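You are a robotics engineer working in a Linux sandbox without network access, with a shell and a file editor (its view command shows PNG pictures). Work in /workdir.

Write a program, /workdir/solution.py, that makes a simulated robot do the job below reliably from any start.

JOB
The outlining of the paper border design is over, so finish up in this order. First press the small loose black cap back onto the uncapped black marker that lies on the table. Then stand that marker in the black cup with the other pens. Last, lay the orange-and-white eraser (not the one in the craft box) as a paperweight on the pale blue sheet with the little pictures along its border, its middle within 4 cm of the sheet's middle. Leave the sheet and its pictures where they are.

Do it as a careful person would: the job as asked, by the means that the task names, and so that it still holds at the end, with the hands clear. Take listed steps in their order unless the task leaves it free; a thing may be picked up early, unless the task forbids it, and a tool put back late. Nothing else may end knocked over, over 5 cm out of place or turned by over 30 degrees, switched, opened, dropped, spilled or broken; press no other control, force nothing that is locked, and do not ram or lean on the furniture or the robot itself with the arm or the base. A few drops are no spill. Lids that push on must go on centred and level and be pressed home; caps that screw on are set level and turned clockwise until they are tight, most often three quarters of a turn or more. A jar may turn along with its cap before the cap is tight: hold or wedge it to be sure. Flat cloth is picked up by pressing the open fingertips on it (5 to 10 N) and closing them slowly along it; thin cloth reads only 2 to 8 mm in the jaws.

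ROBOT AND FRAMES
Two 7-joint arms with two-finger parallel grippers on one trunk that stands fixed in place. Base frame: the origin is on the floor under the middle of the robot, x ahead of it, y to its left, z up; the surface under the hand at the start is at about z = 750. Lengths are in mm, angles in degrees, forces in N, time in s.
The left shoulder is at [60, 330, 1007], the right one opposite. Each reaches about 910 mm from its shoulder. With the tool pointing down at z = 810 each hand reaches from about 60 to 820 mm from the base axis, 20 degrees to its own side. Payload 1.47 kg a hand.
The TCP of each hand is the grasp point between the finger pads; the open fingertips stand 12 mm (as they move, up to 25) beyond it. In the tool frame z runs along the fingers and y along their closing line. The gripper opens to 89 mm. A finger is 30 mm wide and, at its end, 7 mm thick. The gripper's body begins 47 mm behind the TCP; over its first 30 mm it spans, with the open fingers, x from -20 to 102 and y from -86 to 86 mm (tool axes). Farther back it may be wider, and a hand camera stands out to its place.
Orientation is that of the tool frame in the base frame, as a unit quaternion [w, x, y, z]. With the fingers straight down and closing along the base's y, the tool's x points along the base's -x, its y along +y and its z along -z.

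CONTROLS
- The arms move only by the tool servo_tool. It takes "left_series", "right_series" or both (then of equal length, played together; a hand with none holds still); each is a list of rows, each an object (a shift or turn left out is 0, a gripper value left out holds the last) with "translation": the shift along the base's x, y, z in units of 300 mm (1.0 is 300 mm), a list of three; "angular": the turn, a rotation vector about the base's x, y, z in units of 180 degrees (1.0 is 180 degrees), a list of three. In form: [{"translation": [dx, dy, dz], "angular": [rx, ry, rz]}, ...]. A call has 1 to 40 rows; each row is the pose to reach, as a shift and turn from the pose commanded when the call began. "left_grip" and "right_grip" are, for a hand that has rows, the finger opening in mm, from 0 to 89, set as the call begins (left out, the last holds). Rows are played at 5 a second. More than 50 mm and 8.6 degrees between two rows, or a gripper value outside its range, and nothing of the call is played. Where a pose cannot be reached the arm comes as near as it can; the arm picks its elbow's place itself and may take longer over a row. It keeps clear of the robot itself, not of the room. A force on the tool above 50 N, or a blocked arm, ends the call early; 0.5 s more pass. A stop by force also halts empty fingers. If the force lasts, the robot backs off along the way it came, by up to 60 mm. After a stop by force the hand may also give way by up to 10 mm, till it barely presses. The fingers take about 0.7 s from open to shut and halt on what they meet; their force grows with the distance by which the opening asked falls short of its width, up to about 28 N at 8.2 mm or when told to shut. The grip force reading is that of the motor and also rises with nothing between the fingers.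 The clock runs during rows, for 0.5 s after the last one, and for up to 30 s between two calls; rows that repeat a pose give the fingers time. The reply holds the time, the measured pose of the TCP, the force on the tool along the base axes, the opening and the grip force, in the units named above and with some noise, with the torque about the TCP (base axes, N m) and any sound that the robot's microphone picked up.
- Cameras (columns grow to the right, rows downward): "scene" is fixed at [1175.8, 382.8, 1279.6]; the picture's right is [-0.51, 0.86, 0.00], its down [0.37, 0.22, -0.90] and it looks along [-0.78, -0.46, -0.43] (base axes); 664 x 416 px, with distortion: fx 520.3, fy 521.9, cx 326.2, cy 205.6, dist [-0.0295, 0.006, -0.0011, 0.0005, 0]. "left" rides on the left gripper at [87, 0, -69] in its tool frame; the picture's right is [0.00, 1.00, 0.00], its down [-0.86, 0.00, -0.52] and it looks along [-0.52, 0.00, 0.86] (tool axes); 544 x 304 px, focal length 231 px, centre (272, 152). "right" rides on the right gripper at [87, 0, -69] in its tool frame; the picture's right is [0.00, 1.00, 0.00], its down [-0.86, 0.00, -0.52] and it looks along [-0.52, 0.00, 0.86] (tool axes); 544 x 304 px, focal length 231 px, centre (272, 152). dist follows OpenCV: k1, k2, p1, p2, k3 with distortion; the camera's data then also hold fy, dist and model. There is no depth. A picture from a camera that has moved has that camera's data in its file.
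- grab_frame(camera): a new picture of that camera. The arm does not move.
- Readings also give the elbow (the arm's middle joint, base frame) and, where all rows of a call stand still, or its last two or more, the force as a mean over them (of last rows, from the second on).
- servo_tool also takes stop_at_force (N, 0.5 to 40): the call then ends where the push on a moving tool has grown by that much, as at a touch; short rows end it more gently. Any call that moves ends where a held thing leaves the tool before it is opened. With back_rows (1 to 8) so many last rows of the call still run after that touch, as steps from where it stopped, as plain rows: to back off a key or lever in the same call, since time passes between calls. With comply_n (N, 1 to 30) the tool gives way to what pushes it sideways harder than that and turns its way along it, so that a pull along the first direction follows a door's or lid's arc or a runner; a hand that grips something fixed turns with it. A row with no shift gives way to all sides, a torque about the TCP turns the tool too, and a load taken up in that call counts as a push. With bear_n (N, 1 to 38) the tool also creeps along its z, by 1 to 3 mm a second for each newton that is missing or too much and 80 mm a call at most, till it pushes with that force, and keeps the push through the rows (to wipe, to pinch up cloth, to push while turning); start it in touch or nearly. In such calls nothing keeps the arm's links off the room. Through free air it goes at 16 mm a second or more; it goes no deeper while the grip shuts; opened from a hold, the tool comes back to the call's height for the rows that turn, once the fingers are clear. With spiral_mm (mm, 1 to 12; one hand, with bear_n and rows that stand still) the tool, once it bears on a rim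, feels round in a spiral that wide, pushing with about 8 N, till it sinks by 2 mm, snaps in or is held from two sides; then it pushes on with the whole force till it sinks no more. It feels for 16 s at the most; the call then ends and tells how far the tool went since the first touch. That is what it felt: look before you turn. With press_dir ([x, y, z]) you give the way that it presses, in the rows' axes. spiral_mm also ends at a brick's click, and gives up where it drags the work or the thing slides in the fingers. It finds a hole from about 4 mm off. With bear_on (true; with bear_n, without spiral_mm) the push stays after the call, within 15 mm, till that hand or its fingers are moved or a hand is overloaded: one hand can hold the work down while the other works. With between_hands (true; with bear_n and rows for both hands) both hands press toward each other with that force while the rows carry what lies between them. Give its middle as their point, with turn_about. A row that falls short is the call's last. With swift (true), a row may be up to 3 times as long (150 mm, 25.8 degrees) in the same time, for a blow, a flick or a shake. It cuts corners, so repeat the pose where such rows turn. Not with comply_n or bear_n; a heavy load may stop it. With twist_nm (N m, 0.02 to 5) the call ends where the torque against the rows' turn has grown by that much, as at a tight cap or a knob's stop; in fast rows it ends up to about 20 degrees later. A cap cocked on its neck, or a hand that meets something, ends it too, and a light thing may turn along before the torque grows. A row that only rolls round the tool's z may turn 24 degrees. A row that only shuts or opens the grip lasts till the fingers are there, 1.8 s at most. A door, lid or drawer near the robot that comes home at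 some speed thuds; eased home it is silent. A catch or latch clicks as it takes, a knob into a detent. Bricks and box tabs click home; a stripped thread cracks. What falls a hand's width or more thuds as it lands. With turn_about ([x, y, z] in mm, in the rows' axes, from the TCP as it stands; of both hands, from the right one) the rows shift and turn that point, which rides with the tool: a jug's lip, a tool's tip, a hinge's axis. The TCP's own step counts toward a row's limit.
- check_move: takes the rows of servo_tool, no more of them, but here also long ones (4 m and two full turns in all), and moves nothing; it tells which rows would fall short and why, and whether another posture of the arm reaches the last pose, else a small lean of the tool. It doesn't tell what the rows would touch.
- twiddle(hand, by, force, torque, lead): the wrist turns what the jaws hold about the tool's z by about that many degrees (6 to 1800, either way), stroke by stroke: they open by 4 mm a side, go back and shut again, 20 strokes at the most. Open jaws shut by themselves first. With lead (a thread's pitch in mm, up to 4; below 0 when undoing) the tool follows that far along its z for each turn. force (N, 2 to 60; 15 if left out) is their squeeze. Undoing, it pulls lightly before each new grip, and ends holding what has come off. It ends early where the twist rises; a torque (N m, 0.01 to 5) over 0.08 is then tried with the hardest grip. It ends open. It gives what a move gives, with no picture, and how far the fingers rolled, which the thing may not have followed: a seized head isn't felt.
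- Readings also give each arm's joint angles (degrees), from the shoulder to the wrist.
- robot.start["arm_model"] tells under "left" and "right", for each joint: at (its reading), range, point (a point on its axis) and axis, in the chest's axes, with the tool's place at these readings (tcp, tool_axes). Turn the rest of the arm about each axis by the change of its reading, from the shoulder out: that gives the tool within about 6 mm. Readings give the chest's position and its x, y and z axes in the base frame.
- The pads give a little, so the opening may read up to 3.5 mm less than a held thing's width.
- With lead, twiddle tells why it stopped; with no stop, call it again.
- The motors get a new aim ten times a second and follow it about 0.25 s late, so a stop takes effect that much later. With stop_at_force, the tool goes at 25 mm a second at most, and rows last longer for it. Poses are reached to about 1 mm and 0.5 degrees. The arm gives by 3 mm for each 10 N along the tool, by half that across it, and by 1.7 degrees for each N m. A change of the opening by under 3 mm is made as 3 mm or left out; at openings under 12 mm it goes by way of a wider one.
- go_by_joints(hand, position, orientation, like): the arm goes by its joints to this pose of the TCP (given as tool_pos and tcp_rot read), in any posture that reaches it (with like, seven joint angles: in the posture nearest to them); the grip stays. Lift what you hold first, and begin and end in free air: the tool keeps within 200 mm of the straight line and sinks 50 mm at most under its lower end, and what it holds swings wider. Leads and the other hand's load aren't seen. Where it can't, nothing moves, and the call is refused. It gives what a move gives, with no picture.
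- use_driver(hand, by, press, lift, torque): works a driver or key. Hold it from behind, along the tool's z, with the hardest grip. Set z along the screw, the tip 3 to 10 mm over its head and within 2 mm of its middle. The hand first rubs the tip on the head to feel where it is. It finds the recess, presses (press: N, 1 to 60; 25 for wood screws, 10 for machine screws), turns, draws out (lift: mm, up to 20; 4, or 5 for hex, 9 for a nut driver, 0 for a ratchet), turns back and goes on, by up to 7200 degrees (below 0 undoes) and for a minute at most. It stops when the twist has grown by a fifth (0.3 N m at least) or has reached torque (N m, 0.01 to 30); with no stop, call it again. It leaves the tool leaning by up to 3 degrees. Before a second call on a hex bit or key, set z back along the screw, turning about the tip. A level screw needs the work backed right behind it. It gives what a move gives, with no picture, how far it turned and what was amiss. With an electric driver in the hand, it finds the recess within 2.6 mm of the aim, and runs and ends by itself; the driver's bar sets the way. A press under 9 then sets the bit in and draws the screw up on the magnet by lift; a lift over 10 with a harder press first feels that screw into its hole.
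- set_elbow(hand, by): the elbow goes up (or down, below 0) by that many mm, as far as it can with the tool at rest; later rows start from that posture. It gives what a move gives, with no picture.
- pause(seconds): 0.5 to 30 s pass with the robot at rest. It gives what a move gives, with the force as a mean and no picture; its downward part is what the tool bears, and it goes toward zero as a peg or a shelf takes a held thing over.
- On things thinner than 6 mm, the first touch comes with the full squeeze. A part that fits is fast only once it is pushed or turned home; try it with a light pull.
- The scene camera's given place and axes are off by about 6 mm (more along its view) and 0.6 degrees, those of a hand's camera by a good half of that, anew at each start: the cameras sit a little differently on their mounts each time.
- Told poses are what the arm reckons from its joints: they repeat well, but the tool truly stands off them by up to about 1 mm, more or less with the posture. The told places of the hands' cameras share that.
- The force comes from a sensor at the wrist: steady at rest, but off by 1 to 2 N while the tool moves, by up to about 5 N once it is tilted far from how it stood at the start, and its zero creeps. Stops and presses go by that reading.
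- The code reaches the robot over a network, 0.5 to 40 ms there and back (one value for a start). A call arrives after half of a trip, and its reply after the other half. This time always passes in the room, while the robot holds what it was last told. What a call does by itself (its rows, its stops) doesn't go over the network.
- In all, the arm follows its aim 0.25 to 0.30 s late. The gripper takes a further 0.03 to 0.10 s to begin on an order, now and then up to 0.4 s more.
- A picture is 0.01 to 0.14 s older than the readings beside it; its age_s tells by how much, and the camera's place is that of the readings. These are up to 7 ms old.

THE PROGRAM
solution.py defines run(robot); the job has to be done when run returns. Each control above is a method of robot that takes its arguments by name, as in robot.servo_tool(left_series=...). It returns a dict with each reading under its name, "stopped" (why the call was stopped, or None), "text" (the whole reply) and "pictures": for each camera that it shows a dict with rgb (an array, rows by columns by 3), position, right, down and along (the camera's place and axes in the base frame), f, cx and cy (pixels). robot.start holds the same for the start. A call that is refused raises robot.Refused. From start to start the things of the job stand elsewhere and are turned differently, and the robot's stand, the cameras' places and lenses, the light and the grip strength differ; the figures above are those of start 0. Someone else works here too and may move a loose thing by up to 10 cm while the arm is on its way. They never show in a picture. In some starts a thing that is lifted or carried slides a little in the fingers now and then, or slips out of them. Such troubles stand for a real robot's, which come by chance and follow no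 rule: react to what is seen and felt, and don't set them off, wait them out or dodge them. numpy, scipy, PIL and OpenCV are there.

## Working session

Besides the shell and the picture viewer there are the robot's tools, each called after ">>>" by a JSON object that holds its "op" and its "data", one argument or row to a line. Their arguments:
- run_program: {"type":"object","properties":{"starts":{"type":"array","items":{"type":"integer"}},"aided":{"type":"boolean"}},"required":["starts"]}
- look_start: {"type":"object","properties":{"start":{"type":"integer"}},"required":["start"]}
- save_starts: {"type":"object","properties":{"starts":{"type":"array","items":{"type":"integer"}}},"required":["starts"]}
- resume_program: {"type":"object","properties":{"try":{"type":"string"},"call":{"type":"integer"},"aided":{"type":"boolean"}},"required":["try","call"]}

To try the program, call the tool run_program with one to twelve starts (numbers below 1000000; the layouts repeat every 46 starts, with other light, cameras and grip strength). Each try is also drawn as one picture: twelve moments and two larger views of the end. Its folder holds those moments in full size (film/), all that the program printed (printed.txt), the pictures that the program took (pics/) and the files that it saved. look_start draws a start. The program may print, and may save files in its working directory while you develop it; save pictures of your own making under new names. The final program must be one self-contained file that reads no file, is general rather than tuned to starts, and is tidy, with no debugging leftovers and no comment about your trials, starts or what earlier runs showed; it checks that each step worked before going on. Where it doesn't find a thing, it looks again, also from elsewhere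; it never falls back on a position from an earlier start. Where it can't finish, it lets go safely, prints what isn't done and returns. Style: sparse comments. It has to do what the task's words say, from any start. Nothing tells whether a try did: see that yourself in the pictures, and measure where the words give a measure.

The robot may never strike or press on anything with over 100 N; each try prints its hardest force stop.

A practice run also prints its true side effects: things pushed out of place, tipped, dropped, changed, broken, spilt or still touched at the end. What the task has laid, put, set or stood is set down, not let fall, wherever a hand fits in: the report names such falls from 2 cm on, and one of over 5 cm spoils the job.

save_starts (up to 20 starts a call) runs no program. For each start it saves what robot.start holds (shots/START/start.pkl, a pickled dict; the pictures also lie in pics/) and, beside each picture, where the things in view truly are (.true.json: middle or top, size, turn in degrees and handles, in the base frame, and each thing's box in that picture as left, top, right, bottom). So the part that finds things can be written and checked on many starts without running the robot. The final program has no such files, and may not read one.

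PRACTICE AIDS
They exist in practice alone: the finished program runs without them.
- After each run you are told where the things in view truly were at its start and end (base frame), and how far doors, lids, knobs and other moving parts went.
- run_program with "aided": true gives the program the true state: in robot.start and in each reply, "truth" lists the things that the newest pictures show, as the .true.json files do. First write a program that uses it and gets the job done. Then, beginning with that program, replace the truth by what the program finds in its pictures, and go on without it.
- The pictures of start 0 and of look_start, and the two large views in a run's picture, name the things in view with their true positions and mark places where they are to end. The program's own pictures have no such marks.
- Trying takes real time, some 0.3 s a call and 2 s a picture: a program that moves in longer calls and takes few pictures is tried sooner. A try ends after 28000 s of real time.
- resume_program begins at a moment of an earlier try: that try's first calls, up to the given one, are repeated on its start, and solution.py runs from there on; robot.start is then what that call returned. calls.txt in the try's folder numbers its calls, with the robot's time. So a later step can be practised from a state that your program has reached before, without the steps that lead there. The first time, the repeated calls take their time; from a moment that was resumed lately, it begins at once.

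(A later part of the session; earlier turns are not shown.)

```bash
cd /workdir && wc -l dev/*.py && sed -n 1,420p dev/main.py
```

```text
    38 dev/base.py
   167 dev/core.py
   123 dev/core2.py
    20 dev/e1.py
    61 dev/e2.py
    25 dev/e3.py
     6 dev/ed.py
    26 dev/f1.py
    35 dev/f2.py
    13 dev/f3.py
    56 dev/f4.py
    11 dev/f5.py
    33 dev/f6.py
    22 dev/f7.py
     9 dev/grid.py
    29 dev/kin.py
    13 dev/lib.py
  1354 dev/main.py
   166 dev/mock.py
    11 dev/mont.py
    16 dev/summ.py
     9 dev/t1.py
    12 dev/t2.py
    23 dev/t3.py
    22 dev/t4.py
    77 dev/trace.py
    21 dev/vis.py
    15 dev/zoom.py
  2413 total
"""Caps the marker, stands it in the pen cup and lays the eraser on the border sheet.

Poses are 4 x 4 matrices in the base frame; mm, degrees, newtons.
"""
from collections import Counter
from contextlib import suppress
from dataclasses import dataclass
from itertools import islice, product
from typing import Callable, NamedTuple

import cv2
import numpy as np
from numpy.linalg import inv, norm
from scipy.spatial.transform import Rotation

X, Y, Z = np.eye(3)
TABLE = 750.0
SHOULDERS = {'left': np.array([60.0, 330.0, 1007.0]), 'right': np.array([60.0, -330.0, 1007.0])}
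UPPER_ARM, FOREARM, WRIST_REACH = 298, 351, 638
ARM_BALLS = (0, 0, 46), (0, 66, 38), (65, 55, 38), (140, 0, 52), (220, 0, 48)
LIFT = 65  # above the odds and ends on the table
STIFFNESS = 1.1  # N per mm when the two hands push against each other


class Setback(Exception):
    """A step went wrong; it can be tried again from what is then seen."""


class Stuck(Exception):
    """The job cannot be carried on."""


# ---------------------------------------------------------------- geometry

def shift(x=0.0, y=0.0, z=0.0):
    pose = np.eye(4)
    pose[:3, 3] = x, y, z
    return pose


def spin(vector):
    pose = np.eye(4)
    pose[:3, :3] = Rotation.from_rotvec(vector, degrees=True).as_matrix()
    return pose


def carry(pose, points):
    return np.asarray(points, float) @ pose[:3, :3].T + pose[:3, 3]


def turn_of(pose):
    return Rotation.from_matrix(pose[:3, :3]).as_rotvec(degrees=True)


def bearing(vector):
    return np.degrees(np.arctan2(vector[1], vector[0]))


def wrap(angle):
    return (angle + 180) % 360 - 180


def apart(a, b):
    return norm(a[:3, 3] - b[:3, 3]), norm(turn_of(a @ inv(b)))


def close(a, b, distance, angle):
    return bool(np.all(np.less(apart(a, b), (distance, angle))))


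def ramp(value, low, high):
    return np.clip((value - low) / (high - low), 0, 1)


def tool(heading, tilt=0.0):
    """Fingers down, the camera's side facing the heading; a positive tilt raises the camera."""
    return spin(heading * Z) @ spin(-tilt * Y) @ np.diag([1.0, -1.0, -1.0, 1.0])


def lean_and_heading(pose):
    axis = np.cross(-Z, pose[:3, 2])
    lean = axis / (norm(axis) + 1e-12) * np.degrees(np.arctan2(norm(axis), -pose[2, 2]))
    return lean, bearing((spin(-lean) @ pose)[:3, 0])


def squared(grip):
    """The pose of a round thing between flat jaws: centred, its own y along theirs."""
    return shift(grip[0, 3], 0, grip[2, 3]) @ spin(bearing([grip[0, 0], -grip[2, 0]]) * Y)


def box(xs, ys, zs):
    return np.array(list(product(xs, ys, zs)), float)


def lathe(*profile):
    """Points of a round body along x, from (x, radius) pairs."""
    angles = np.radians(np.arange(0, 360, 15))
    return np.array([(x, r * np.cos(a), r * np.sin(a)) for x, r in profile for a in angles])


# ---------------------------------------------------------------- the gripper

def finger_end(opening):
    return np.sqrt(55 ** 2 - (opening / 2 - 9) ** 2) - 30


def plate(half, ys, end, radius=3.3):
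    corner = [(half - radius + radius * np.cos(a), end - radius + radius * np.sin(a))
              for a in np.radians([0, 30, 60, 90])]
    return np.array([(side * x, y, z) for x, z in corner + [(half, end - 37)] for side in (1, -1) for y in ys])


def fingers(opening):
    end, parts = finger_end(opening), []
    for side in (1, -1):
        y = side * (opening / 2 + np.array([0.4, 2.4, 7.3, 12.5]))
        parts += [plate(14.7, y[:2], end - 0.7), plate(15.4, y[1:3], end + 0.6),
                  box((-10, 10), y[2:], (end - 36, end - 13))]
    return parts


def linkage(opening):
    end, half = finger_end(opening), opening / 2
    return [np.vstack([box((-15, 15), (side * (half + 2), side * (half + 22)), [end - 33]),
                       box((-18, 18), (side * 8, side * max(56, half + 42)), [-50])]) for side in (1, -1)]


def gripper_balls(opening):
    """Balls (x, y, z, radius) that enclose the hand; the first four are its fingertips."""
    half, end = opening / 2, finger_end(opening)
    paired = [(8, half + 4, end - 7, 8), (-8, half + 4, end - 7, 8), (0, half + 6, end - 28, 15),
              (0, half + 22, -30, 20), (0, 28, -70, 28), (0, 20, -108, 36)]
    single = [(0, 0, -145, 48), (0, 0, -195, 46), (0, 0, -247, 50), (-40, 0, -99, 26),
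              (87, 0, -74, 22), (58, 0, -105, 20)]
    return np.array([(x, side * y, z, r) for x, y, z, r in paired for side in (1, -1)] + single)


def gap_between(balls, others):
    return (norm(balls[:, None, :3] - others[:, :3], axis=2) - balls[:, 3:] - others[:, 3]).min()


def pad_middle(tilt, height, opening):
    """The middle of the pads at this height above their lowest corner, in the tool frame."""
    sin, cos = np.sin(np.radians(tilt)), np.cos(np.radians(tilt))
    x = -np.sign(sin) * max(0.0, 15 - height / (2 * abs(sin) + 1e-9))
    return np.array([x, 0, finger_end(opening) + (15 * abs(sin) - height + x * sin) / cos])


# ---------------------------------------------------------------- the things

def border(length, width, z, inset, outset, counts):
    """Pairs of points just inside and just outside a level rectangle."""
    pairs = []
    for side in (1, -1):
        pairs += [[(x, side * (width / 2 + d), z) for d in (-inset, outset)]
                  for x in np.linspace(-0.42, 0.42, counts[0]) * length]
        pairs += [[(side * (length / 2 + d), y, z) for d in (-inset, outset)]
                  for y in (np.arange(counts[1]) - (counts[1] - 1) / 2) * width / (counts[1] + 1)]
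    return np.array(pairs)


def rings(inset, outset, *profile):
    return np.array([[((r + d) * np.cos(a), (r + d) * np.sin(a), z) for d in (-inset, outset)]
                     for z, r in profile for a in np.radians(np.arange(0, 360, 30))])


def black_contrast(inside, outside):
    return (ramp(1 - inside / np.maximum(outside, 1), 0.2, 0.5) * ramp(outside, 60, 95)).mean(-1)


def eraser_contrast(inside, outside):
    step = inside - outside
    return ramp(np.abs(step[..., 3:]), 5, 40).mean(-1) * ramp(step[..., :3].min(-1), 0, 30)


def paper_contrast(inside, outside):
    return ramp(inside - outside, 0, 1).mean(-1) * inside.mean(-1)


@dataclass(eq=False)
class Shape:
    name: str
    parts: list  # convex bodies in the shape's own frame
    height: float  # of its middle when it rests on the table
    width: float
    probes: np.ndarray
    yaws: range
    image: str = 'warmth'
    contrast: Callable = black_contrast
    upright: bool = False
    grid: float = 3
    least_match: float = 0.6
    least_side: float = 0.0

    def resting(self, x, y, yaw):
        return shift(x, y, TABLE + self.height) @ spin(yaw * Z) @ spin(-90 * Y * self.upright)

    def balls(self):
        ends = np.vstack(self.parts)[:, 0]
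        radius = min(self.width / 2, 12)
        return np.array([(x, 0, 0, radius) for x in np.linspace(ends.min() + radius, ends.max() - radius, 6)])


TIP, MOUTH, SEAT, DOME = 66.7, -17.0, 56.5, 73.0
BARREL = lathe((-67, 4), (-65, 5.2), (40, 5.3))
CAP_BODY = lathe((MOUTH, 5.6), (0, 5.6), (13, 5.1), (16.5, 2.5))
BARE = Shape('marker', [BARREL, lathe((40, 4), (48, 4), (57, 2.8), (62, 1)), lathe((62, 1), (TIP, 0.3))],
             5.5, 11, border(128, 11, 0, 4, 5, (9, 1)), range(0, 180, 4))
CAPPED = Shape('marker', [BARREL, CAP_BODY + SEAT * X], 5.8, 11, border(138, 11, 0, 4, 5, (9, 1)), range(0, 180, 4))
STANDING_CAP = Shape('cap', [CAP_BODY], 17, 12.5, rings(4, 4, (-14, 5.6), (12, 5.6)), range(1),
                     upright=True, grid=2, least_side=0.35)
LYING_CAP = Shape('cap', [CAP_BODY], 6.2, 12.5, border(33, 11, 0, 4, 5, (3, 1)), range(0, 180, 15),
                  grid=2, least_side=0.35)
CUP = Shape('cup', [lathe((-45, 30), (45, 42))], 45, 84, rings(6, 8, (-43, 30), (0, 36), (44, 42)), range(1),
            upright=True, grid=6, least_match=0.42)
ERASER = Shape('eraser', [box((-30.5, 30.5), (-10.5, 10.5), [6])], 6, 22,
               np.vstack([[[(x, y, 6), (12 - x / 2, y, 6)] for x, y in ((17, 6), (24, 0), (17, -6))],
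                          border(61, 21, 6, 3.5, 3.5, (4, 1))]),
               range(0, 360, 10), 'pallor', eraser_contrast, least_match=0.45)
SHEET = Shape('sheet', [box((-108, 108), (-139.5, 139.5), [0])], 0, 216, border(216, 279, 0, 14, 12, (7, 7)),
              range(0, 180, 5), 'paper', paper_contrast, grid=8, least_match=0.5)
SHAPES = {'marker': (BARE, CAPPED), 'cap': (STANDING_CAP, LYING_CAP), 'cup': (CUP,), 'eraser': (ERASER,),
          'sheet': (SHEET,)}
CUP_WITH_PENS = lathe((-45, 32), (45, 45), (130, 56))
CUP_FLOOR = TABLE + 4
PEN_TOPS = TABLE + 177


class Thing(NamedTuple):
    shape: Shape
    pose: np.ndarray

    @property
    def place(self):
        return self.pose[:3, 3]


# ---------------------------------------------------------------- seeing

class View:
    """One picture, with the place of its camera and a mask of what is open to it."""

    def __init__(self, picture, camera):
        self.rgb = picture['rgb'].astype(np.float32)
        red, green, blue = cv2.split(self.rgb)
        self.warmth = red - 0.5 * blue
        self.pallor = green + blue
        self.value = self.rgb.max(2)
        self.paper = ramp(blue / (red + 1), 0.76, 0.9) * ramp(self.value, 120, 160)
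        self.wood = ((red > 125) & (red > blue + 45) & (red > green + 5)).astype(np.float32)
        self.open = np.ones_like(red)
        self.axes, self.eye = camera[:3, :3].T, camera[:3, 3]
        self.f, self.centre = picture['f'], np.array([picture['cx'], picture['cy']]) - 0.5

    def project(self, points):
        local = (points - self.eye) @ self.axes.T
        return self.f * local[..., :2] / np.maximum(local[..., 2:], 5) + self.centre

    @staticmethod
    def sample(image, pixels):
        flat = pixels.reshape(-1, 2).astype(np.float32)
        found = cv2.remap(image, np.resize(flat, (len(flat) // 1000 + 1, 1000, 2)), None, cv2.INTER_LINEAR)
        return found.reshape(-1, *image.shape[2:])[:len(flat)].reshape(pixels.shape[:-1] + image.shape[2:])

    def at(self, image, points):
        return self.sample(image, self.project(points))

    def without(self, parts, pose, grow=2):
        """The mask of what is open, less these bodies."""
        mask = np.zeros(self.open.shape, np.uint8)
        for part in parts:
            cv2.fillConvexPoly(mask, cv2.convexHull(self.project(carry(pose, part)).round().astype(np.int32)), 1)
        return self.open * (cv2.dilate(mask, np.ones((2 * grow + 1,) * 2, np.uint8)) == 0)

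    def outline(self, parts, pose):
        """Points of a body that lie on its outline, and the outline's normals in the picture."""
        hulls = []
        for part in parts:
            pixels = self.project(carry(pose, part))
            order = cv2.convexHull(pixels.astype(np.float32), returnPoints=False)[:, 0]
            sides = np.roll(pixels[order], -1, 0) - pixels[order]
            lengths = norm(sides, axis=1) + 1e-9
            outward = sides[:, ::-1] * [1, -1] / lengths[:, None]
            hulls.append((part[order], lengths, outward, (pixels[order] * outward).sum(1)))
        points, normals = [], []
        for hull in hulls:
            corners, lengths, outward, _ = hull
            ends = np.cumsum(lengths)
            at = np.arange(0.75, ends[-1], max(1.5, ends[-1] / 300))
            side = np.searchsorted(ends, at)
            rest = ((ends[side] - at) / lengths[side])[:, None]
            found = rest * corners[side] + (1 - rest) * np.roll(corners, -1, 0)[side]
            beside = self.project(carry(pose, found)) + outward[side]
            keep = np.ones(len(found), bool)
            for other in hulls:
                if other is not hull:
                    keep &= (beside @ other[2].T - other[3]).max(1) > 0
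            points.append(found[keep])
            normals.append(outward[side][keep])
        return np.vstack(points), np.vstack(normals)

    def edges(self, pixels, normals, reach, black):
        """Distance along each normal to the best edge, and how clear that edge is."""
        steps = np.arange(-reach - 1.5, reach + 1.6, 0.5)
        line = self.sample(self.warmth if black else self.rgb, pixels[:, None] + normals[:, None] * steps[:, None])
        rise = line[:, 4:] - line[:, :-4]
        if not black:
            rise = norm(rise, axis=2)
        best = 1 + np.argmax(rise[:, 1:-1] * (1 - 0.3 * np.abs(steps[3:-3]) / reach), axis=1)
        before, peak, after = (rise[np.arange(len(rise)), best + k] for k in (-1, 0, 1))
        between = np.clip((before - after) / np.minimum(2 * (before - 2 * peak + after), -1e-3), -1, 1)
        return steps[best + 2] + 0.5 * between, ramp(peak, 15, 30) if black else ramp(peak, 10, 20)


class Fit(NamedTuple):
    pose: np.ndarray
    seen: float = 0.0  # share of the outline that is in view
    match: float = 0.0  # share of that which lies on an edge
    weakest: float = 0.0  # the same for the worst of its four sides


def fit(views, parts, start, freedom, black=True, reaches=(7, 5, 3, 2, 2), pivot=0.0):
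    """Moves a body, as freely as `freedom` says for its own six axes, until its outline lies on edges."""
    def pose_at(x):
        x = x * freedom
        return start @ shift(*(x[:3] + pivot * X)) @ spin(x[3:]) @ shift(-pivot)

    x = np.zeros(6)
    for reach in reaches:
        pose, nudged = pose_at(x), [pose_at(x + step) for step in 0.01 * np.eye(6)]
        found, total = [], 0
        for view in views:
            points, normals = view.outline(parts, pose)
            pixels = view.project(carry(pose, points))
            shown = view.sample(view.open, pixels + normals) > 0.9
            slopes = [100 * ((view.project(carry(other, points)) - pixels) * normals).sum(1) for other in nudged]
            found.append(np.column_stack([*slopes, *view.edges(pixels, normals, reach, black), normals])[shown])
            total += len(points)
        found = np.vstack(found)
        if len(found) < 8:
            return Fit(start)
        slope, gap, clear, facing = found[:, :6], found[:, 6], found[:, 7], found[:, 8:] @ [1, 1j]
        miss = 0 * gap
        for _ in range(4):
            weight = clear / (1 + (3 * miss / reach) ** 2) ** 2
            step = np.linalg.solve(slope.T @ (weight[:, None] * slope) + np.eye(6), slope.T @ (weight * gap) - x)
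            miss = gap - slope @ step
        x = x + step
    match = clear * np.exp(-(miss / 1.1) ** 2)
    side = np.round((np.angle(facing) - np.angle(np.sum(facing ** 2)) / 2) / (np.pi / 2)) % 4
    weakest = min(match[side == k].sum() / max(np.sum(side == k), 1) for k in range(4))
    return Fit(pose_at(x), len(found) / total, match.mean(), weakest)


def fit_resting(view, thing):
    freedom = [0, 8, 8, 0, 0, 0] if thing.shape.upright else [8, 8, 0, 0, 0, 8]
    return fit([view], thing.shape.parts, thing.pose, np.array(freedom), thing.shape.image == 'warmth')


def fit_held(views, thing, pivot, least=0.6):
    """Fits a round thing that may have slid or turned between the jaws; None if it cannot be made out."""
    freedom = np.array([5, 0.6, 3, 0, 5, 0.7])
    best = fit(views, thing.shape.parts, thing.pose, freedom, pivot=pivot)
    if best.match < least + 0.15:
        for x, z, angle in product((-12, -6, 0, 6, 12), (-5, 0, 5), (-24, -12, 0, 12, 24)):
            start = thing.pose @ shift(x + pivot, 0, z) @ spin(angle * Y) @ shift(-pivot)
            other = fit(views, thing.shape.parts, start, freedom, reaches=(10, 6, 3, 2), pivot=pivot)
            if other.match > best.match + 0.1 and other.seen > 0.6 * best.seen:
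                best = other
    return best.pose if best.match >= least else None


def likely_places(view, shape):
    """Places on the table at which the picture could show this shape."""
    span = np.ones((int(np.clip(30 * view.f / (view.eye[2] - TABLE), 9, 61)),) * 2, np.uint8)
    if shape is ERASER:
        likely = (cv2.dilate(view.paper, span) > 0.5) & (view.value > 130) & (view.rgb[..., 0] > view.rgb[..., 2] + 8)
    elif shape is SHEET:
        likely = cv2.dilate(view.paper, span, iterations=3) > 0.5
    elif shape is CUP:
        likely = cv2.erode(view.warmth, span) < 50
    else:
        likely = view.warmth < 0.6 * cv2.morphologyEx(view.warmth, cv2.MORPH_CLOSE, span) - 10
    rows, columns = np.nonzero(likely & ((view.open > 0) | (shape is SHEET)))
    rays = np.column_stack([(np.column_stack([columns, rows]) - view.centre) / view.f, np.ones(len(rows))]) @ view.axes
    depth = (TABLE + shape.height - view.eye[2]) / np.minimum(rays[:, 2], -1e-3)
    places = (view.eye + rays * depth[:, None])[:, :2]
    keep = (np.abs(places - [550, 100]) < [400, 500]).all(1) & (depth < 700)
    cells = np.unique(np.round(places[keep] / shape.grid) @ [1, 1j]) * shape.grid
    return np.column_stack([cells.real, cells.imag, np.full(len(cells), TABLE + shape.height)])


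def contrast(view, shape, places, yaw):
    pixels = view.project(places[:, None, None] + carry(spin(yaw * Z), shape.probes))
    values = view.sample(getattr(view, shape.image), pixels)
    hidden = view.sample(view.open, pixels).min(-1) < 0.5
    return shape.contrast(values[..., 0], np.where(hidden, values[..., 0], values[..., 1]))


def eraser_colours(view, pose):
    """Whether there is a white end, a warmer sleeve, and plain table or paper round about."""
    end = carry(pose, box((15, 20, 26), (-6, 0, 6), [6]))
    sleeve = carry(pose, box((-24, -15, -6, 4), (-7, 7), [6]))
    around = carry(pose, border(61, 21, -6, 0, 16, (5, 2))[:, 1])
    around = view.at(view.rgb, around[view.at(view.open, around) > 0.5])
    red, green, blue = np.median(view.at(view.rgb, sleeve), axis=0)
    plain = len(around) > 6 and np.median(norm(around - np.median(around, axis=0), axis=1)) < 45
    return plain and view.at(view.paper, end).mean() > 0.7 and red > max(blue + 12, green - 3, 130)


def detect(view, shapes):
    """The things of these shapes that the picture shows, best first."""
    found = []
    for shape in shapes:
        places = likely_places(view, shape)
        if not len(places):
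            continue
        scores = np.array([contrast(view, shape, places, yaw) for yaw in shape.yaws])
        best, yaws = scores.max(0), np.array(shape.yaws)[scores.argmax(0)]
        for _ in range(8):
```

```bash
cd /workdir && sed -n 420,860p dev/main.py
```

```text
        for _ in range(8):
            i = best.argmax()
            if best[i] < 0.12:
                break
            best[norm(places - places[i], axis=1) < 4 * shape.grid] = 0
            for flip in (0, 180) if shape.image == 'warmth' and not shape.upright else (0,):
                result = fit_resting(view, Thing(shape, shape.resting(*places[i, :2], yaws[i] + flip)))
                if (result.seen > 0.6 and result.match > shape.least_match and result.weakest >= shape.least_side
                        and (shape is not ERASER or eraser_colours(view, result.pose))):
                    found.append((result.match * result.seen ** 0.5, Thing(shape, result.pose)))
    return [thing for _, thing in sorted(found, key=lambda item: -item[0])]


def free_spot(view, cup):
    """Where there is room in the cup, seen from straight above: a little away from the pens near its middle."""
    offsets = box(np.arange(-30, 31), np.arange(-30, 31), [0])
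    light = ramp(view.at(view.value, cup.place + 85 * Z + offsets), 70, 130).reshape(61, 61).astype(np.float32)
    tops = cv2.morphologyEx(light, cv2.MORPH_OPEN, cv2.getStructuringElement(cv2.MORPH_ELLIPSE, (11, 11))).ravel()
    crowd = (tops * (norm(offsets, axis=1) < 28)) @ offsets
    return cup.place - 6 * crowd / max(norm(crowd), 1000)


# ---------------------------------------------------------------- the robot

class Link:
    """The robot, with its latest readings and what it has heard."""

    def __init__(self, robot):
        self.robot, self.readings, self.sounds = robot, robot.start, ''
        self.hands = [Hand(self, side) for side in ('left', 'right')]

    def servo(self, **order):
        try:
            return self.note(self.robot.servo_tool(**order))
        except self.robot.Refused as refusal:
            raise Setback(f'a move was refused: {refusal}')

    def note(self, readings):
        self.readings = readings
        self.sounds += str(readings.get('heard') or '')
        for hand in self.hands:
            if hand.load and hand.opening < 6:
                name, hand.load = hand.load.shape.name, None
                raise Setback(f'the {name} slipped out of the fingers')
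        return readings['stopped']


class Hand:
    def __init__(self, link, side):
        self.link, self.side, self.shoulder = link, side, SHOULDERS[side]
        self.sign = 1 if side == 'left' else -1
        self.load = None  # what it holds, posed in the tool frame
        picture = link.readings['pictures'][side]
        camera = shift(*picture['position'])
        camera[:3, :3] = np.column_stack([picture['right'], picture['down'], picture['along']])
        self.mount, self.mount_match = inv(self.pose) @ camera, 0.0

    @property
    def pose(self):
        w, x, y, z = self.link.readings[self.side + '_tcp_rot']
        pose = shift(*self.link.readings[self.side + '_tool_pos'])
        pose[:3, :3] = Rotation.from_quat([x, y, z, w]).as_matrix()
        return pose

    @property
    def opening(self):
        return self.link.readings[self.side + '_gripper_width']

    @property
    def joints(self):
        return self.link.readings[self.side + '_joint angles']

    @property
    def force(self):
        readings = self.link.readings
        return np.array(readings.get(self.side + '_mean force', readings[self.side + '_wrist_force']))

    @property
    def held(self):
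        return Thing(self.load.shape, self.pose @ self.load.pose)

    def calibrate(self, picture):
        """Corrects the camera's place from where it sees the hand's own open fingers."""
        if self.load or self.opening < 60:
            return
        view = View(picture, self.mount)
        view.open = view.without(linkage(self.opening), np.eye(4))
        result = fit([view], fingers(self.opening), np.eye(4), np.array([5, 5, 5, 0, 0, 0]), reaches=(12, 8, 5, 3, 2))
        if result.match > max(self.mount_match, 0.3):
            self.mount, self.mount_match = inv(result.pose) @ self.mount, result.match

    def azimuth(self, place):
        return bearing(place[:2] - self.shoulder[:2])

    def twist(self, pose):
        """How far the wrist is turned from the middle of its range."""
        return wrap(lean_and_heading(pose)[1] - self.azimuth(pose[:3, 3]))

    def forearm(self, pose):
        """The wrist's place and the forearm's direction, with the elbow on top."""
        flange, behind = pose[:3, 3] - 247 * pose[:3, 2], self.shoulder
        for _ in range(3):
            outward = flange - behind - ((flange - behind) @ pose[:3, 2]) * pose[:3, 2]
            wrist = flange - 76 * outward / norm(outward)
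            out = wrist - self.shoulder
            length, level = norm(out), norm(out[:2])
            corner = np.arccos(min(1, (FOREARM ** 2 + length ** 2 - UPPER_ARM ** 2) / (2 * FOREARM * length)))
            slope = np.arctan2(out[2], level) - corner - np.radians(13)
            direction = np.array([*out[:2] * np.cos(slope) / level, np.sin(slope)])
            behind = wrist - direction * level / max(np.cos(slope), 0.1)
        return wrist, direction

    def stretch(self, pose):
        """The wrist's distance from the shoulder, and how far the tool points below the line of the forearm."""
        wrist, direction = self.forearm(pose)
        below = (direction * direction[2] - Z) / norm(direction[:2])
        return norm(wrist - self.shoulder), np.degrees(np.arcsin(np.clip(pose[:3, 2] @ below, -1, 1)))

    def balls(self, pose, opening, load=None):
        """Balls that enclose the hand, the wrist, the forearm and the load."""
        hand, (wrist, direction) = gripper_balls(opening), self.forearm(pose)
        outer = self.sign * np.cross(direction, pose[:3, 2])
        outer /= norm(outer) + 1e-9
        groups = [np.column_stack([carry(pose, hand[:, :3]), hand[:, 3]]),
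                  [(*wrist - back * direction + aside * outer, radius) for back, aside, radius in ARM_BALLS]]
        if load:
            thing = load.shape.balls()
            groups.append(np.column_stack([carry(pose @ load.pose, thing[:, :3]), thing[:, 3]]))
        return np.vstack(groups)

    def path(self, waypoints, step=36.0, turn=6.5):
        """Poses from here through the waypoints, the wrist turning by way of the middle of its range."""
        poses, start = [], self.pose
        joint = self.joints[6] * self.sign
        twist = joint + wrap(self.twist(start) - joint)
        for goal in waypoints:
            (lean, heading), (new_lean, new_heading) = lean_and_heading(start), lean_and_heading(goal)
            wanted = self.twist(goal) - twist + self.azimuth(goal[:3, 3]) - self.azimuth(start[:3, 3])
            swing = wrap(new_heading - heading)
            if abs(swing) > 20:
                swing = wanted + wrap(swing - wanted)
            count = max(apart(start, goal)[0] / step, (abs(swing) + norm(new_lean - lean)) / turn)
            for t in np.linspace(0, 1, int(count) + 2)[1:]:
                t = (t + t * t * (3 - 2 * t)) / 2
                place = start[:3, 3] + t * (goal[:3, 3] - start[:3, 3])
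                poses.append(shift(*place) @ spin(lean + t * (new_lean - lean)) @ tool(heading + t * swing))
            start, twist = goal, self.twist(goal)
        return poses

    def rows(self, origin, poses):
        return [{'translation': ((pose[:3, 3] - origin[:3, 3]) / 300).tolist(),
                 'angular': (turn_of(pose @ inv(origin)) / 180).tolist()} for pose in poses]

    def reaches(self, poses):
        some = poses[::-(len(poses) // 30 + 2)][::-1]
        try:
            reply = self.link.robot.check_move(**{self.side + '_series': self.rows(self.pose, some)})
        except self.link.robot.Refused:
            return False
        return 'every row is in reach' in reply['text']

    def follow(self, poses, grip=None, **options):
        """Plays the poses; tells whether the move was stopped."""
        origin = self.pose
        if grip is not None:
            options[self.side + '_grip'] = float(grip)
        for i in range(0, len(poses), 40):
            chunk = poses[i:i + 40]
            if self.link.servo(**{self.side + '_series': self.rows(origin, chunk)}, **options):
                return True
            origin = chunk[-1]
        return False

    def go(self, *waypoints, grip=None):
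        poses = self.path(waypoints, *((26, 5) if self.load else ()))
        if self.follow(poses + poses[-1:], grip) or not close(self.pose, poses[-1], 6, 4):
            raise Setback('the arm did not get where it was sent')

    def centre_elbow(self):
        """Brings an elbow that has drifted aside back into the arm's plane, so that no joint winds up."""
        link, (_, lean, roll, *others) = self.link, self.joints
        if abs(roll) < 18:
            return
        like = [-self.sign * self.azimuth(self.forearm(self.pose)[0]), lean * np.cos(np.radians(roll)), 0, *others]
        with suppress(link.robot.Refused):
            link.note(link.robot.go_by_joints(hand=self.side, position=link.readings[self.side + '_tool_pos'],
                                              orientation=link.readings[self.side + '_tcp_rot'],
                                              like=[float(angle) for angle in like]))

    def feel(self, *waypoints, force=3.0, step=5.0):
        """Moves until a touch; tells whether there was one."""
        return self.follow(self.path(waypoints, step, 2), stop_at_force=force)

    def nudge(self, offset):
        self.follow([shift(*offset) @ self.pose] * 3)

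    def set_jaws(self, opening):
        if opening > 0:
            self.load = None
        self.follow([self.pose] * 4, opening)


class Grasp(NamedTuple):
    cost: float
    pose: np.ndarray
    width: float
    ready: bool  # whether the thing is then held as the next step needs it

    @property
    def opening(self):
        return min(self.width + 22, 89)

    @property
    def hover(self):
        return shift(z=10) @ self.pose @ shift(z=-55)


def grasps(hand, thing):
    """Ways to take a thing from the table."""
    shape, yaw = thing.shape, bearing(thing.pose[:3, 0])
    if shape is STANDING_CAP:
        for turn, tilt in product(range(-150, 151, 30), (0, 12, 25, -12, -25)):
            pose = shift(*thing.place + 5 * Z) @ tool(hand.azimuth(thing.place) + turn, tilt) @ shift(z=-14.6)
            yield Grasp(abs(tilt) / 12, pose, shape.width, True)
        return
    if shape is LYING_CAP:
        options = [(180, 55, 0, True)] + list(product((0, 180), (0, 20, -20), [0], [False]))
    elif shape is ERASER:
        options = list(product((0, 180), (0, 15, 22, 30, 38, 46, 54, -20), (0, -18, 18), [True]))
        options += product((90, -90), (0, 15, 22, 30), [0], [True])
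    else:
        options = list(product([0], (0, 12, 24), (12, 4), [True]))
        options += product((0, 180), (0, 25, -20), (0, 25, -25, 50, -50), [False])
    for turn, tilt, along, ready in options:
        width = 62 if abs(turn) == 90 else shape.width
        height = shape.height - (2.5 if shape is ERASER else 0.8)
        pose = (shift(*thing.place) @ tool(yaw + turn) @ shift(along) @ spin(tilt * Y)
                @ shift(*-pad_middle(tilt, height, width)))
        yield Grasp(abs(tilt) / 15 + (width > 30) + abs(along - 12 * (shape.name == 'marker')) / 20, pose, width, ready)


# ---------------------------------------------------------------- the job

class Job:
    CELLS = box(np.arange(150, 950, 5), np.arange(-400, 600, 5), [TABLE])

    def __init__(self, robot):
        self.link = Link(robot)
        self.left, self.right = self.link.hands
        self.known = {}  # where things on the table were last seen
        self.bare_table = np.zeros(len(self.CELLS), bool)
        self.failed_grasps = []
        self.snapped = False
        self.todo = ['cap the marker', 'stand the marker in the cup', 'lay the eraser on the sheet']

    def other(self, hand):
        return self.left if hand is self.right else self.right

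    # ---- looking

    def view_of(self, hand, picture):
        hand.calibrate(picture)
        view = View(picture, hand.pose @ hand.mount)
        for each in self.link.hands:
            if each is hand or apart(each.pose, hand.pose)[0] < 200:
                view.open = view.without(fingers(each.opening) + linkage(each.opening), each.pose)
        self.bare_table |= view.at(view.wood * view.open, self.CELLS) > 0.9
        return view

    def look(self, hand):
        return self.view_of(hand, self.link.robot.grab_frame(camera=hand.side)['pictures'][hand.side])

    def spot(self, view, name):
        """What the view shows of one of the job's things, the likeliest first."""
        whole = view.open
        if name != 'cup' and 'cup' in self.known:
            self.recheck_cup(view)
            view.open = view.without([CUP_WITH_PENS], self.known['cup'].pose, 0)
        for hand in self.link.hands:
            if hand.load:
                view.open = view.without(hand.held.shape.parts, hand.held.pose, 5)
        found = detect(view, SHAPES[name])
        view.open = whole
        return found

    def recheck_cup(self, view):
        result = fit_resting(view, self.known['cup'])
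        if result.seen > 0.8 and result.match < 0.3:
            self.known['cup'] = (detect(view, [CUP]) or [self.known['cup']])[0]

    def survey(self):
        views = [self.view_of(hand, self.link.readings['pictures'][hand.side]) for hand in self.link.hands]
        for name in SHAPES:
            for view in views if name == 'marker' else views[::-1]:
                found = self.spot(view, name)
                if found:
                    self.known[name] = found[0]
                    break

    def look_at(self, hand, target, distance, turn=0):
        """A picture of a place on the table, from the handiest side or from one `turn` round."""
        options = []
        for aside, tilt, extra in product((0, 35, -35, 70, -70), (10, 22, 34, 46), (0, 60, 130)):
            pose = tool(hand.azimuth(target) + turn + aside, tilt)
            pose = shift(*target - carry(pose @ hand.mount, (distance + extra) * Z)) @ pose
            cost = self.strain(hand, [pose], 89, hand.load) + abs(aside) / 50 + tilt / 30 + extra / 60
            options.append((cost + 4 * self.hidden(carry(pose, hand.mount[:3, 3]), target), pose))
        for cost, pose in sorted(options, key=lambda option: option[0])[:6]:
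            if cost < np.inf and self.travel(hand, pose, None if hand.load else 89):
                return self.look(hand)
        return None

    def locate(self, hand, name):
        """Finds a thing and sees it from close by."""
        distance = {'cup': 330, 'sheet': 330}.get(name, 240)
        checked = []

        def confirm(lead):
            if any(norm(lead.place - place) < 25 for place in checked):
                return None
            checked.append(lead.place)
            for turn in (0, 70):
                view = self.look_at(hand, lead.place, distance, turn)
                found = self.spot(view, name) if view else []
                if found:
                    return found[0]
            return None

        def leads():
            if name in self.known:
                yield self.known[name]
            spots = [np.array([x, y, TABLE]) for x, y in product((340, 560, 760), (-130, 130, 380))]
            middle = self.known[name].place if name in self.known else np.array([500, 0, TABLE])
            for turn, spot in product((0, -75, 75), sorted(spots, key=lambda spot: norm(spot - middle))):
                looker = hand if norm(spot - hand.shoulder) < 800 else self.other(hand)
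                view = self.look_at(looker, spot, 380, turn)
                yield from self.spot(view, name)[:3] if view else []

        for lead in leads():
            thing = confirm(lead)
            if thing:
                self.known[name] = thing
                return thing
        raise Stuck(f'the {name} is nowhere to be seen')

    # ---- keeping clear

    def posts(self, spare=None):
        """Upright obstacles as (x, y, radius, top)."""
        posts = [(550, 100, 600, PEN_TOPS)]
        if 'cup' in self.known:
            x, y, _ = self.known['cup'].place
            posts = [(x, y, 38, TABLE + 45), (x, y, 46, TABLE + 120), (x, y, 56, PEN_TOPS)]
        loads = [hand.load.shape.name for hand in self.link.hands if hand.load]
        for name in {'marker', 'cap', 'eraser'} & set(self.known) - {spare, *loads}:
            thing = self.known[name]
            posts += [(*carry(thing.pose, ball[:3])[:2], ball[3] - 3, TABLE + 2 * thing.shape.height - 3)
                      for ball in thing.shape.balls()]
        return np.array(posts, float)

    @staticmethod
    def distance_to(posts, balls):
        beside = np.maximum(norm(balls[:, None, :2] - posts[:, :2], axis=2) - posts[:, 2], 0)
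        above = np.maximum(balls[:, None, 2] - posts[:, 3], 0)
        return (np.hypot(beside, above) - balls[:, 3:]).min()

    def hidden(self, eye, target):
        """Whether the cup or its pens stand in a line of sight."""
        if 'cup' not in self.known or norm(target - self.known['cup'].place) < 30:
            return False
        line = np.linspace([*eye, 0], [*target, 0], 20)
        return self.distance_to(self.posts()[:3], line) < 15

    def clearance(self, hand, pose, opening, load, posts):
        balls = hand.balls(pose, opening, load)
        return min(self.distance_to(posts, balls), (balls[6:23, 2] - balls[6:23, 3]).min() - TABLE - 8)

    def strain(self, hand, poses, opening, load=None, spare=None):
        """How awkward these poses are for the arm; infinite if they are out of reach or too tight."""
        reach, bend = 0, 90
        for length, angle in map(hand.stretch, poses):
            reach, bend = max(reach, length), min(bend, angle)
            if reach > WRIST_REACH or bend < 3:  # near zero the wrist could turn over
                return np.inf
        twist = abs(hand.twist(poses[0]))
        if twist > 162:
            return np.inf
        posts = self.posts(spare)
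        gap = min(self.clearance(hand, pose, opening, load, posts) for pose in poses)
        if gap < 3:
            return np.inf
        return max(0, reach - 600) / 25 + max(0, 25 - gap) ** 2 / 60 + max(0, 16 - bend) / 4 + (twist / 100) ** 2

    def room_gauge(self, hand, opening):
        """A function that tells how much room the hand would have in a pose."""
        other, posts = self.other(hand), self.posts()
        others = other.balls(other.pose, other.opening, other.load)

        def room(pose):
            balls = hand.balls(pose, opening, hand.load)
            height = (balls[:, 2] - balls[:, 3]).min() - TABLE
            return min(self.distance_to(posts, balls), gap_between(balls, others), height - 10)

        return room

    def routes(self, hand, goal, opening):
        """Ways to the goal that keep clear of things, the lowest first."""
        start, room = hand.pose, self.room_gauge(hand, opening)
        least, least_bend = min(25, room(start) - 3, room(goal) - 3), min(0, hand.stretch(start)[1] - 3)

        def passable(poses):
            for pose in poses[2::3] + poses[1::3] + poses[::3]:
                reach, bend = hand.stretch(pose)
                if reach > WRIST_REACH + 5 or bend < least_bend or room(pose) < least:
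                    return False
            return True

        def exits(pose, level):
            turned = spin(hand.azimuth(pose[:3, 3]) * Z)
            offsets = carry(turned, box((0, -50, -120, 50), (0, -70, 70), [level - pose[2, 3]]))
            return [(norm(offset[:2]), shift(*offset) @ pose) for offset in offsets
                    if passable([shift(*step) @ pose for step in np.linspace(0, offset, int(norm(offset) / 15) + 2)])]

        if room(goal) < 0:
            return
        if passable(hand.path([goal], 18, 5)):
            yield [goal]
        for level in max(start[2, 3], goal[2, 3]) + np.array([0, 40, 80, 130, 190, 260]):
            pairs = sorted(product(exits(start, level), exits(goal, level)), key=lambda pair: pair[0][0] + pair[1][0])
            for (_, first), (_, last) in pairs[:25]:
                via = [pose for pose in (first, last) if not close(pose, start, 1, 1) and not close(pose, goal, 1, 1)]
                if via and passable(hand.path(via + [goal], 18, 5)):
                    yield via + [goal]
                    break

    def travel(self, hand, goal, opening=None, then=(), alone=True):
        """Goes to the goal if there is a clear way, and `then` could be reached from there."""
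        if alone:
            self.make_way(hand, [goal, *then])
        if apart(hand.pose, goal)[0] > 100 and self.room_gauge(hand, hand.opening)(hand.pose) > 30:
            hand.centre_elbow()
```

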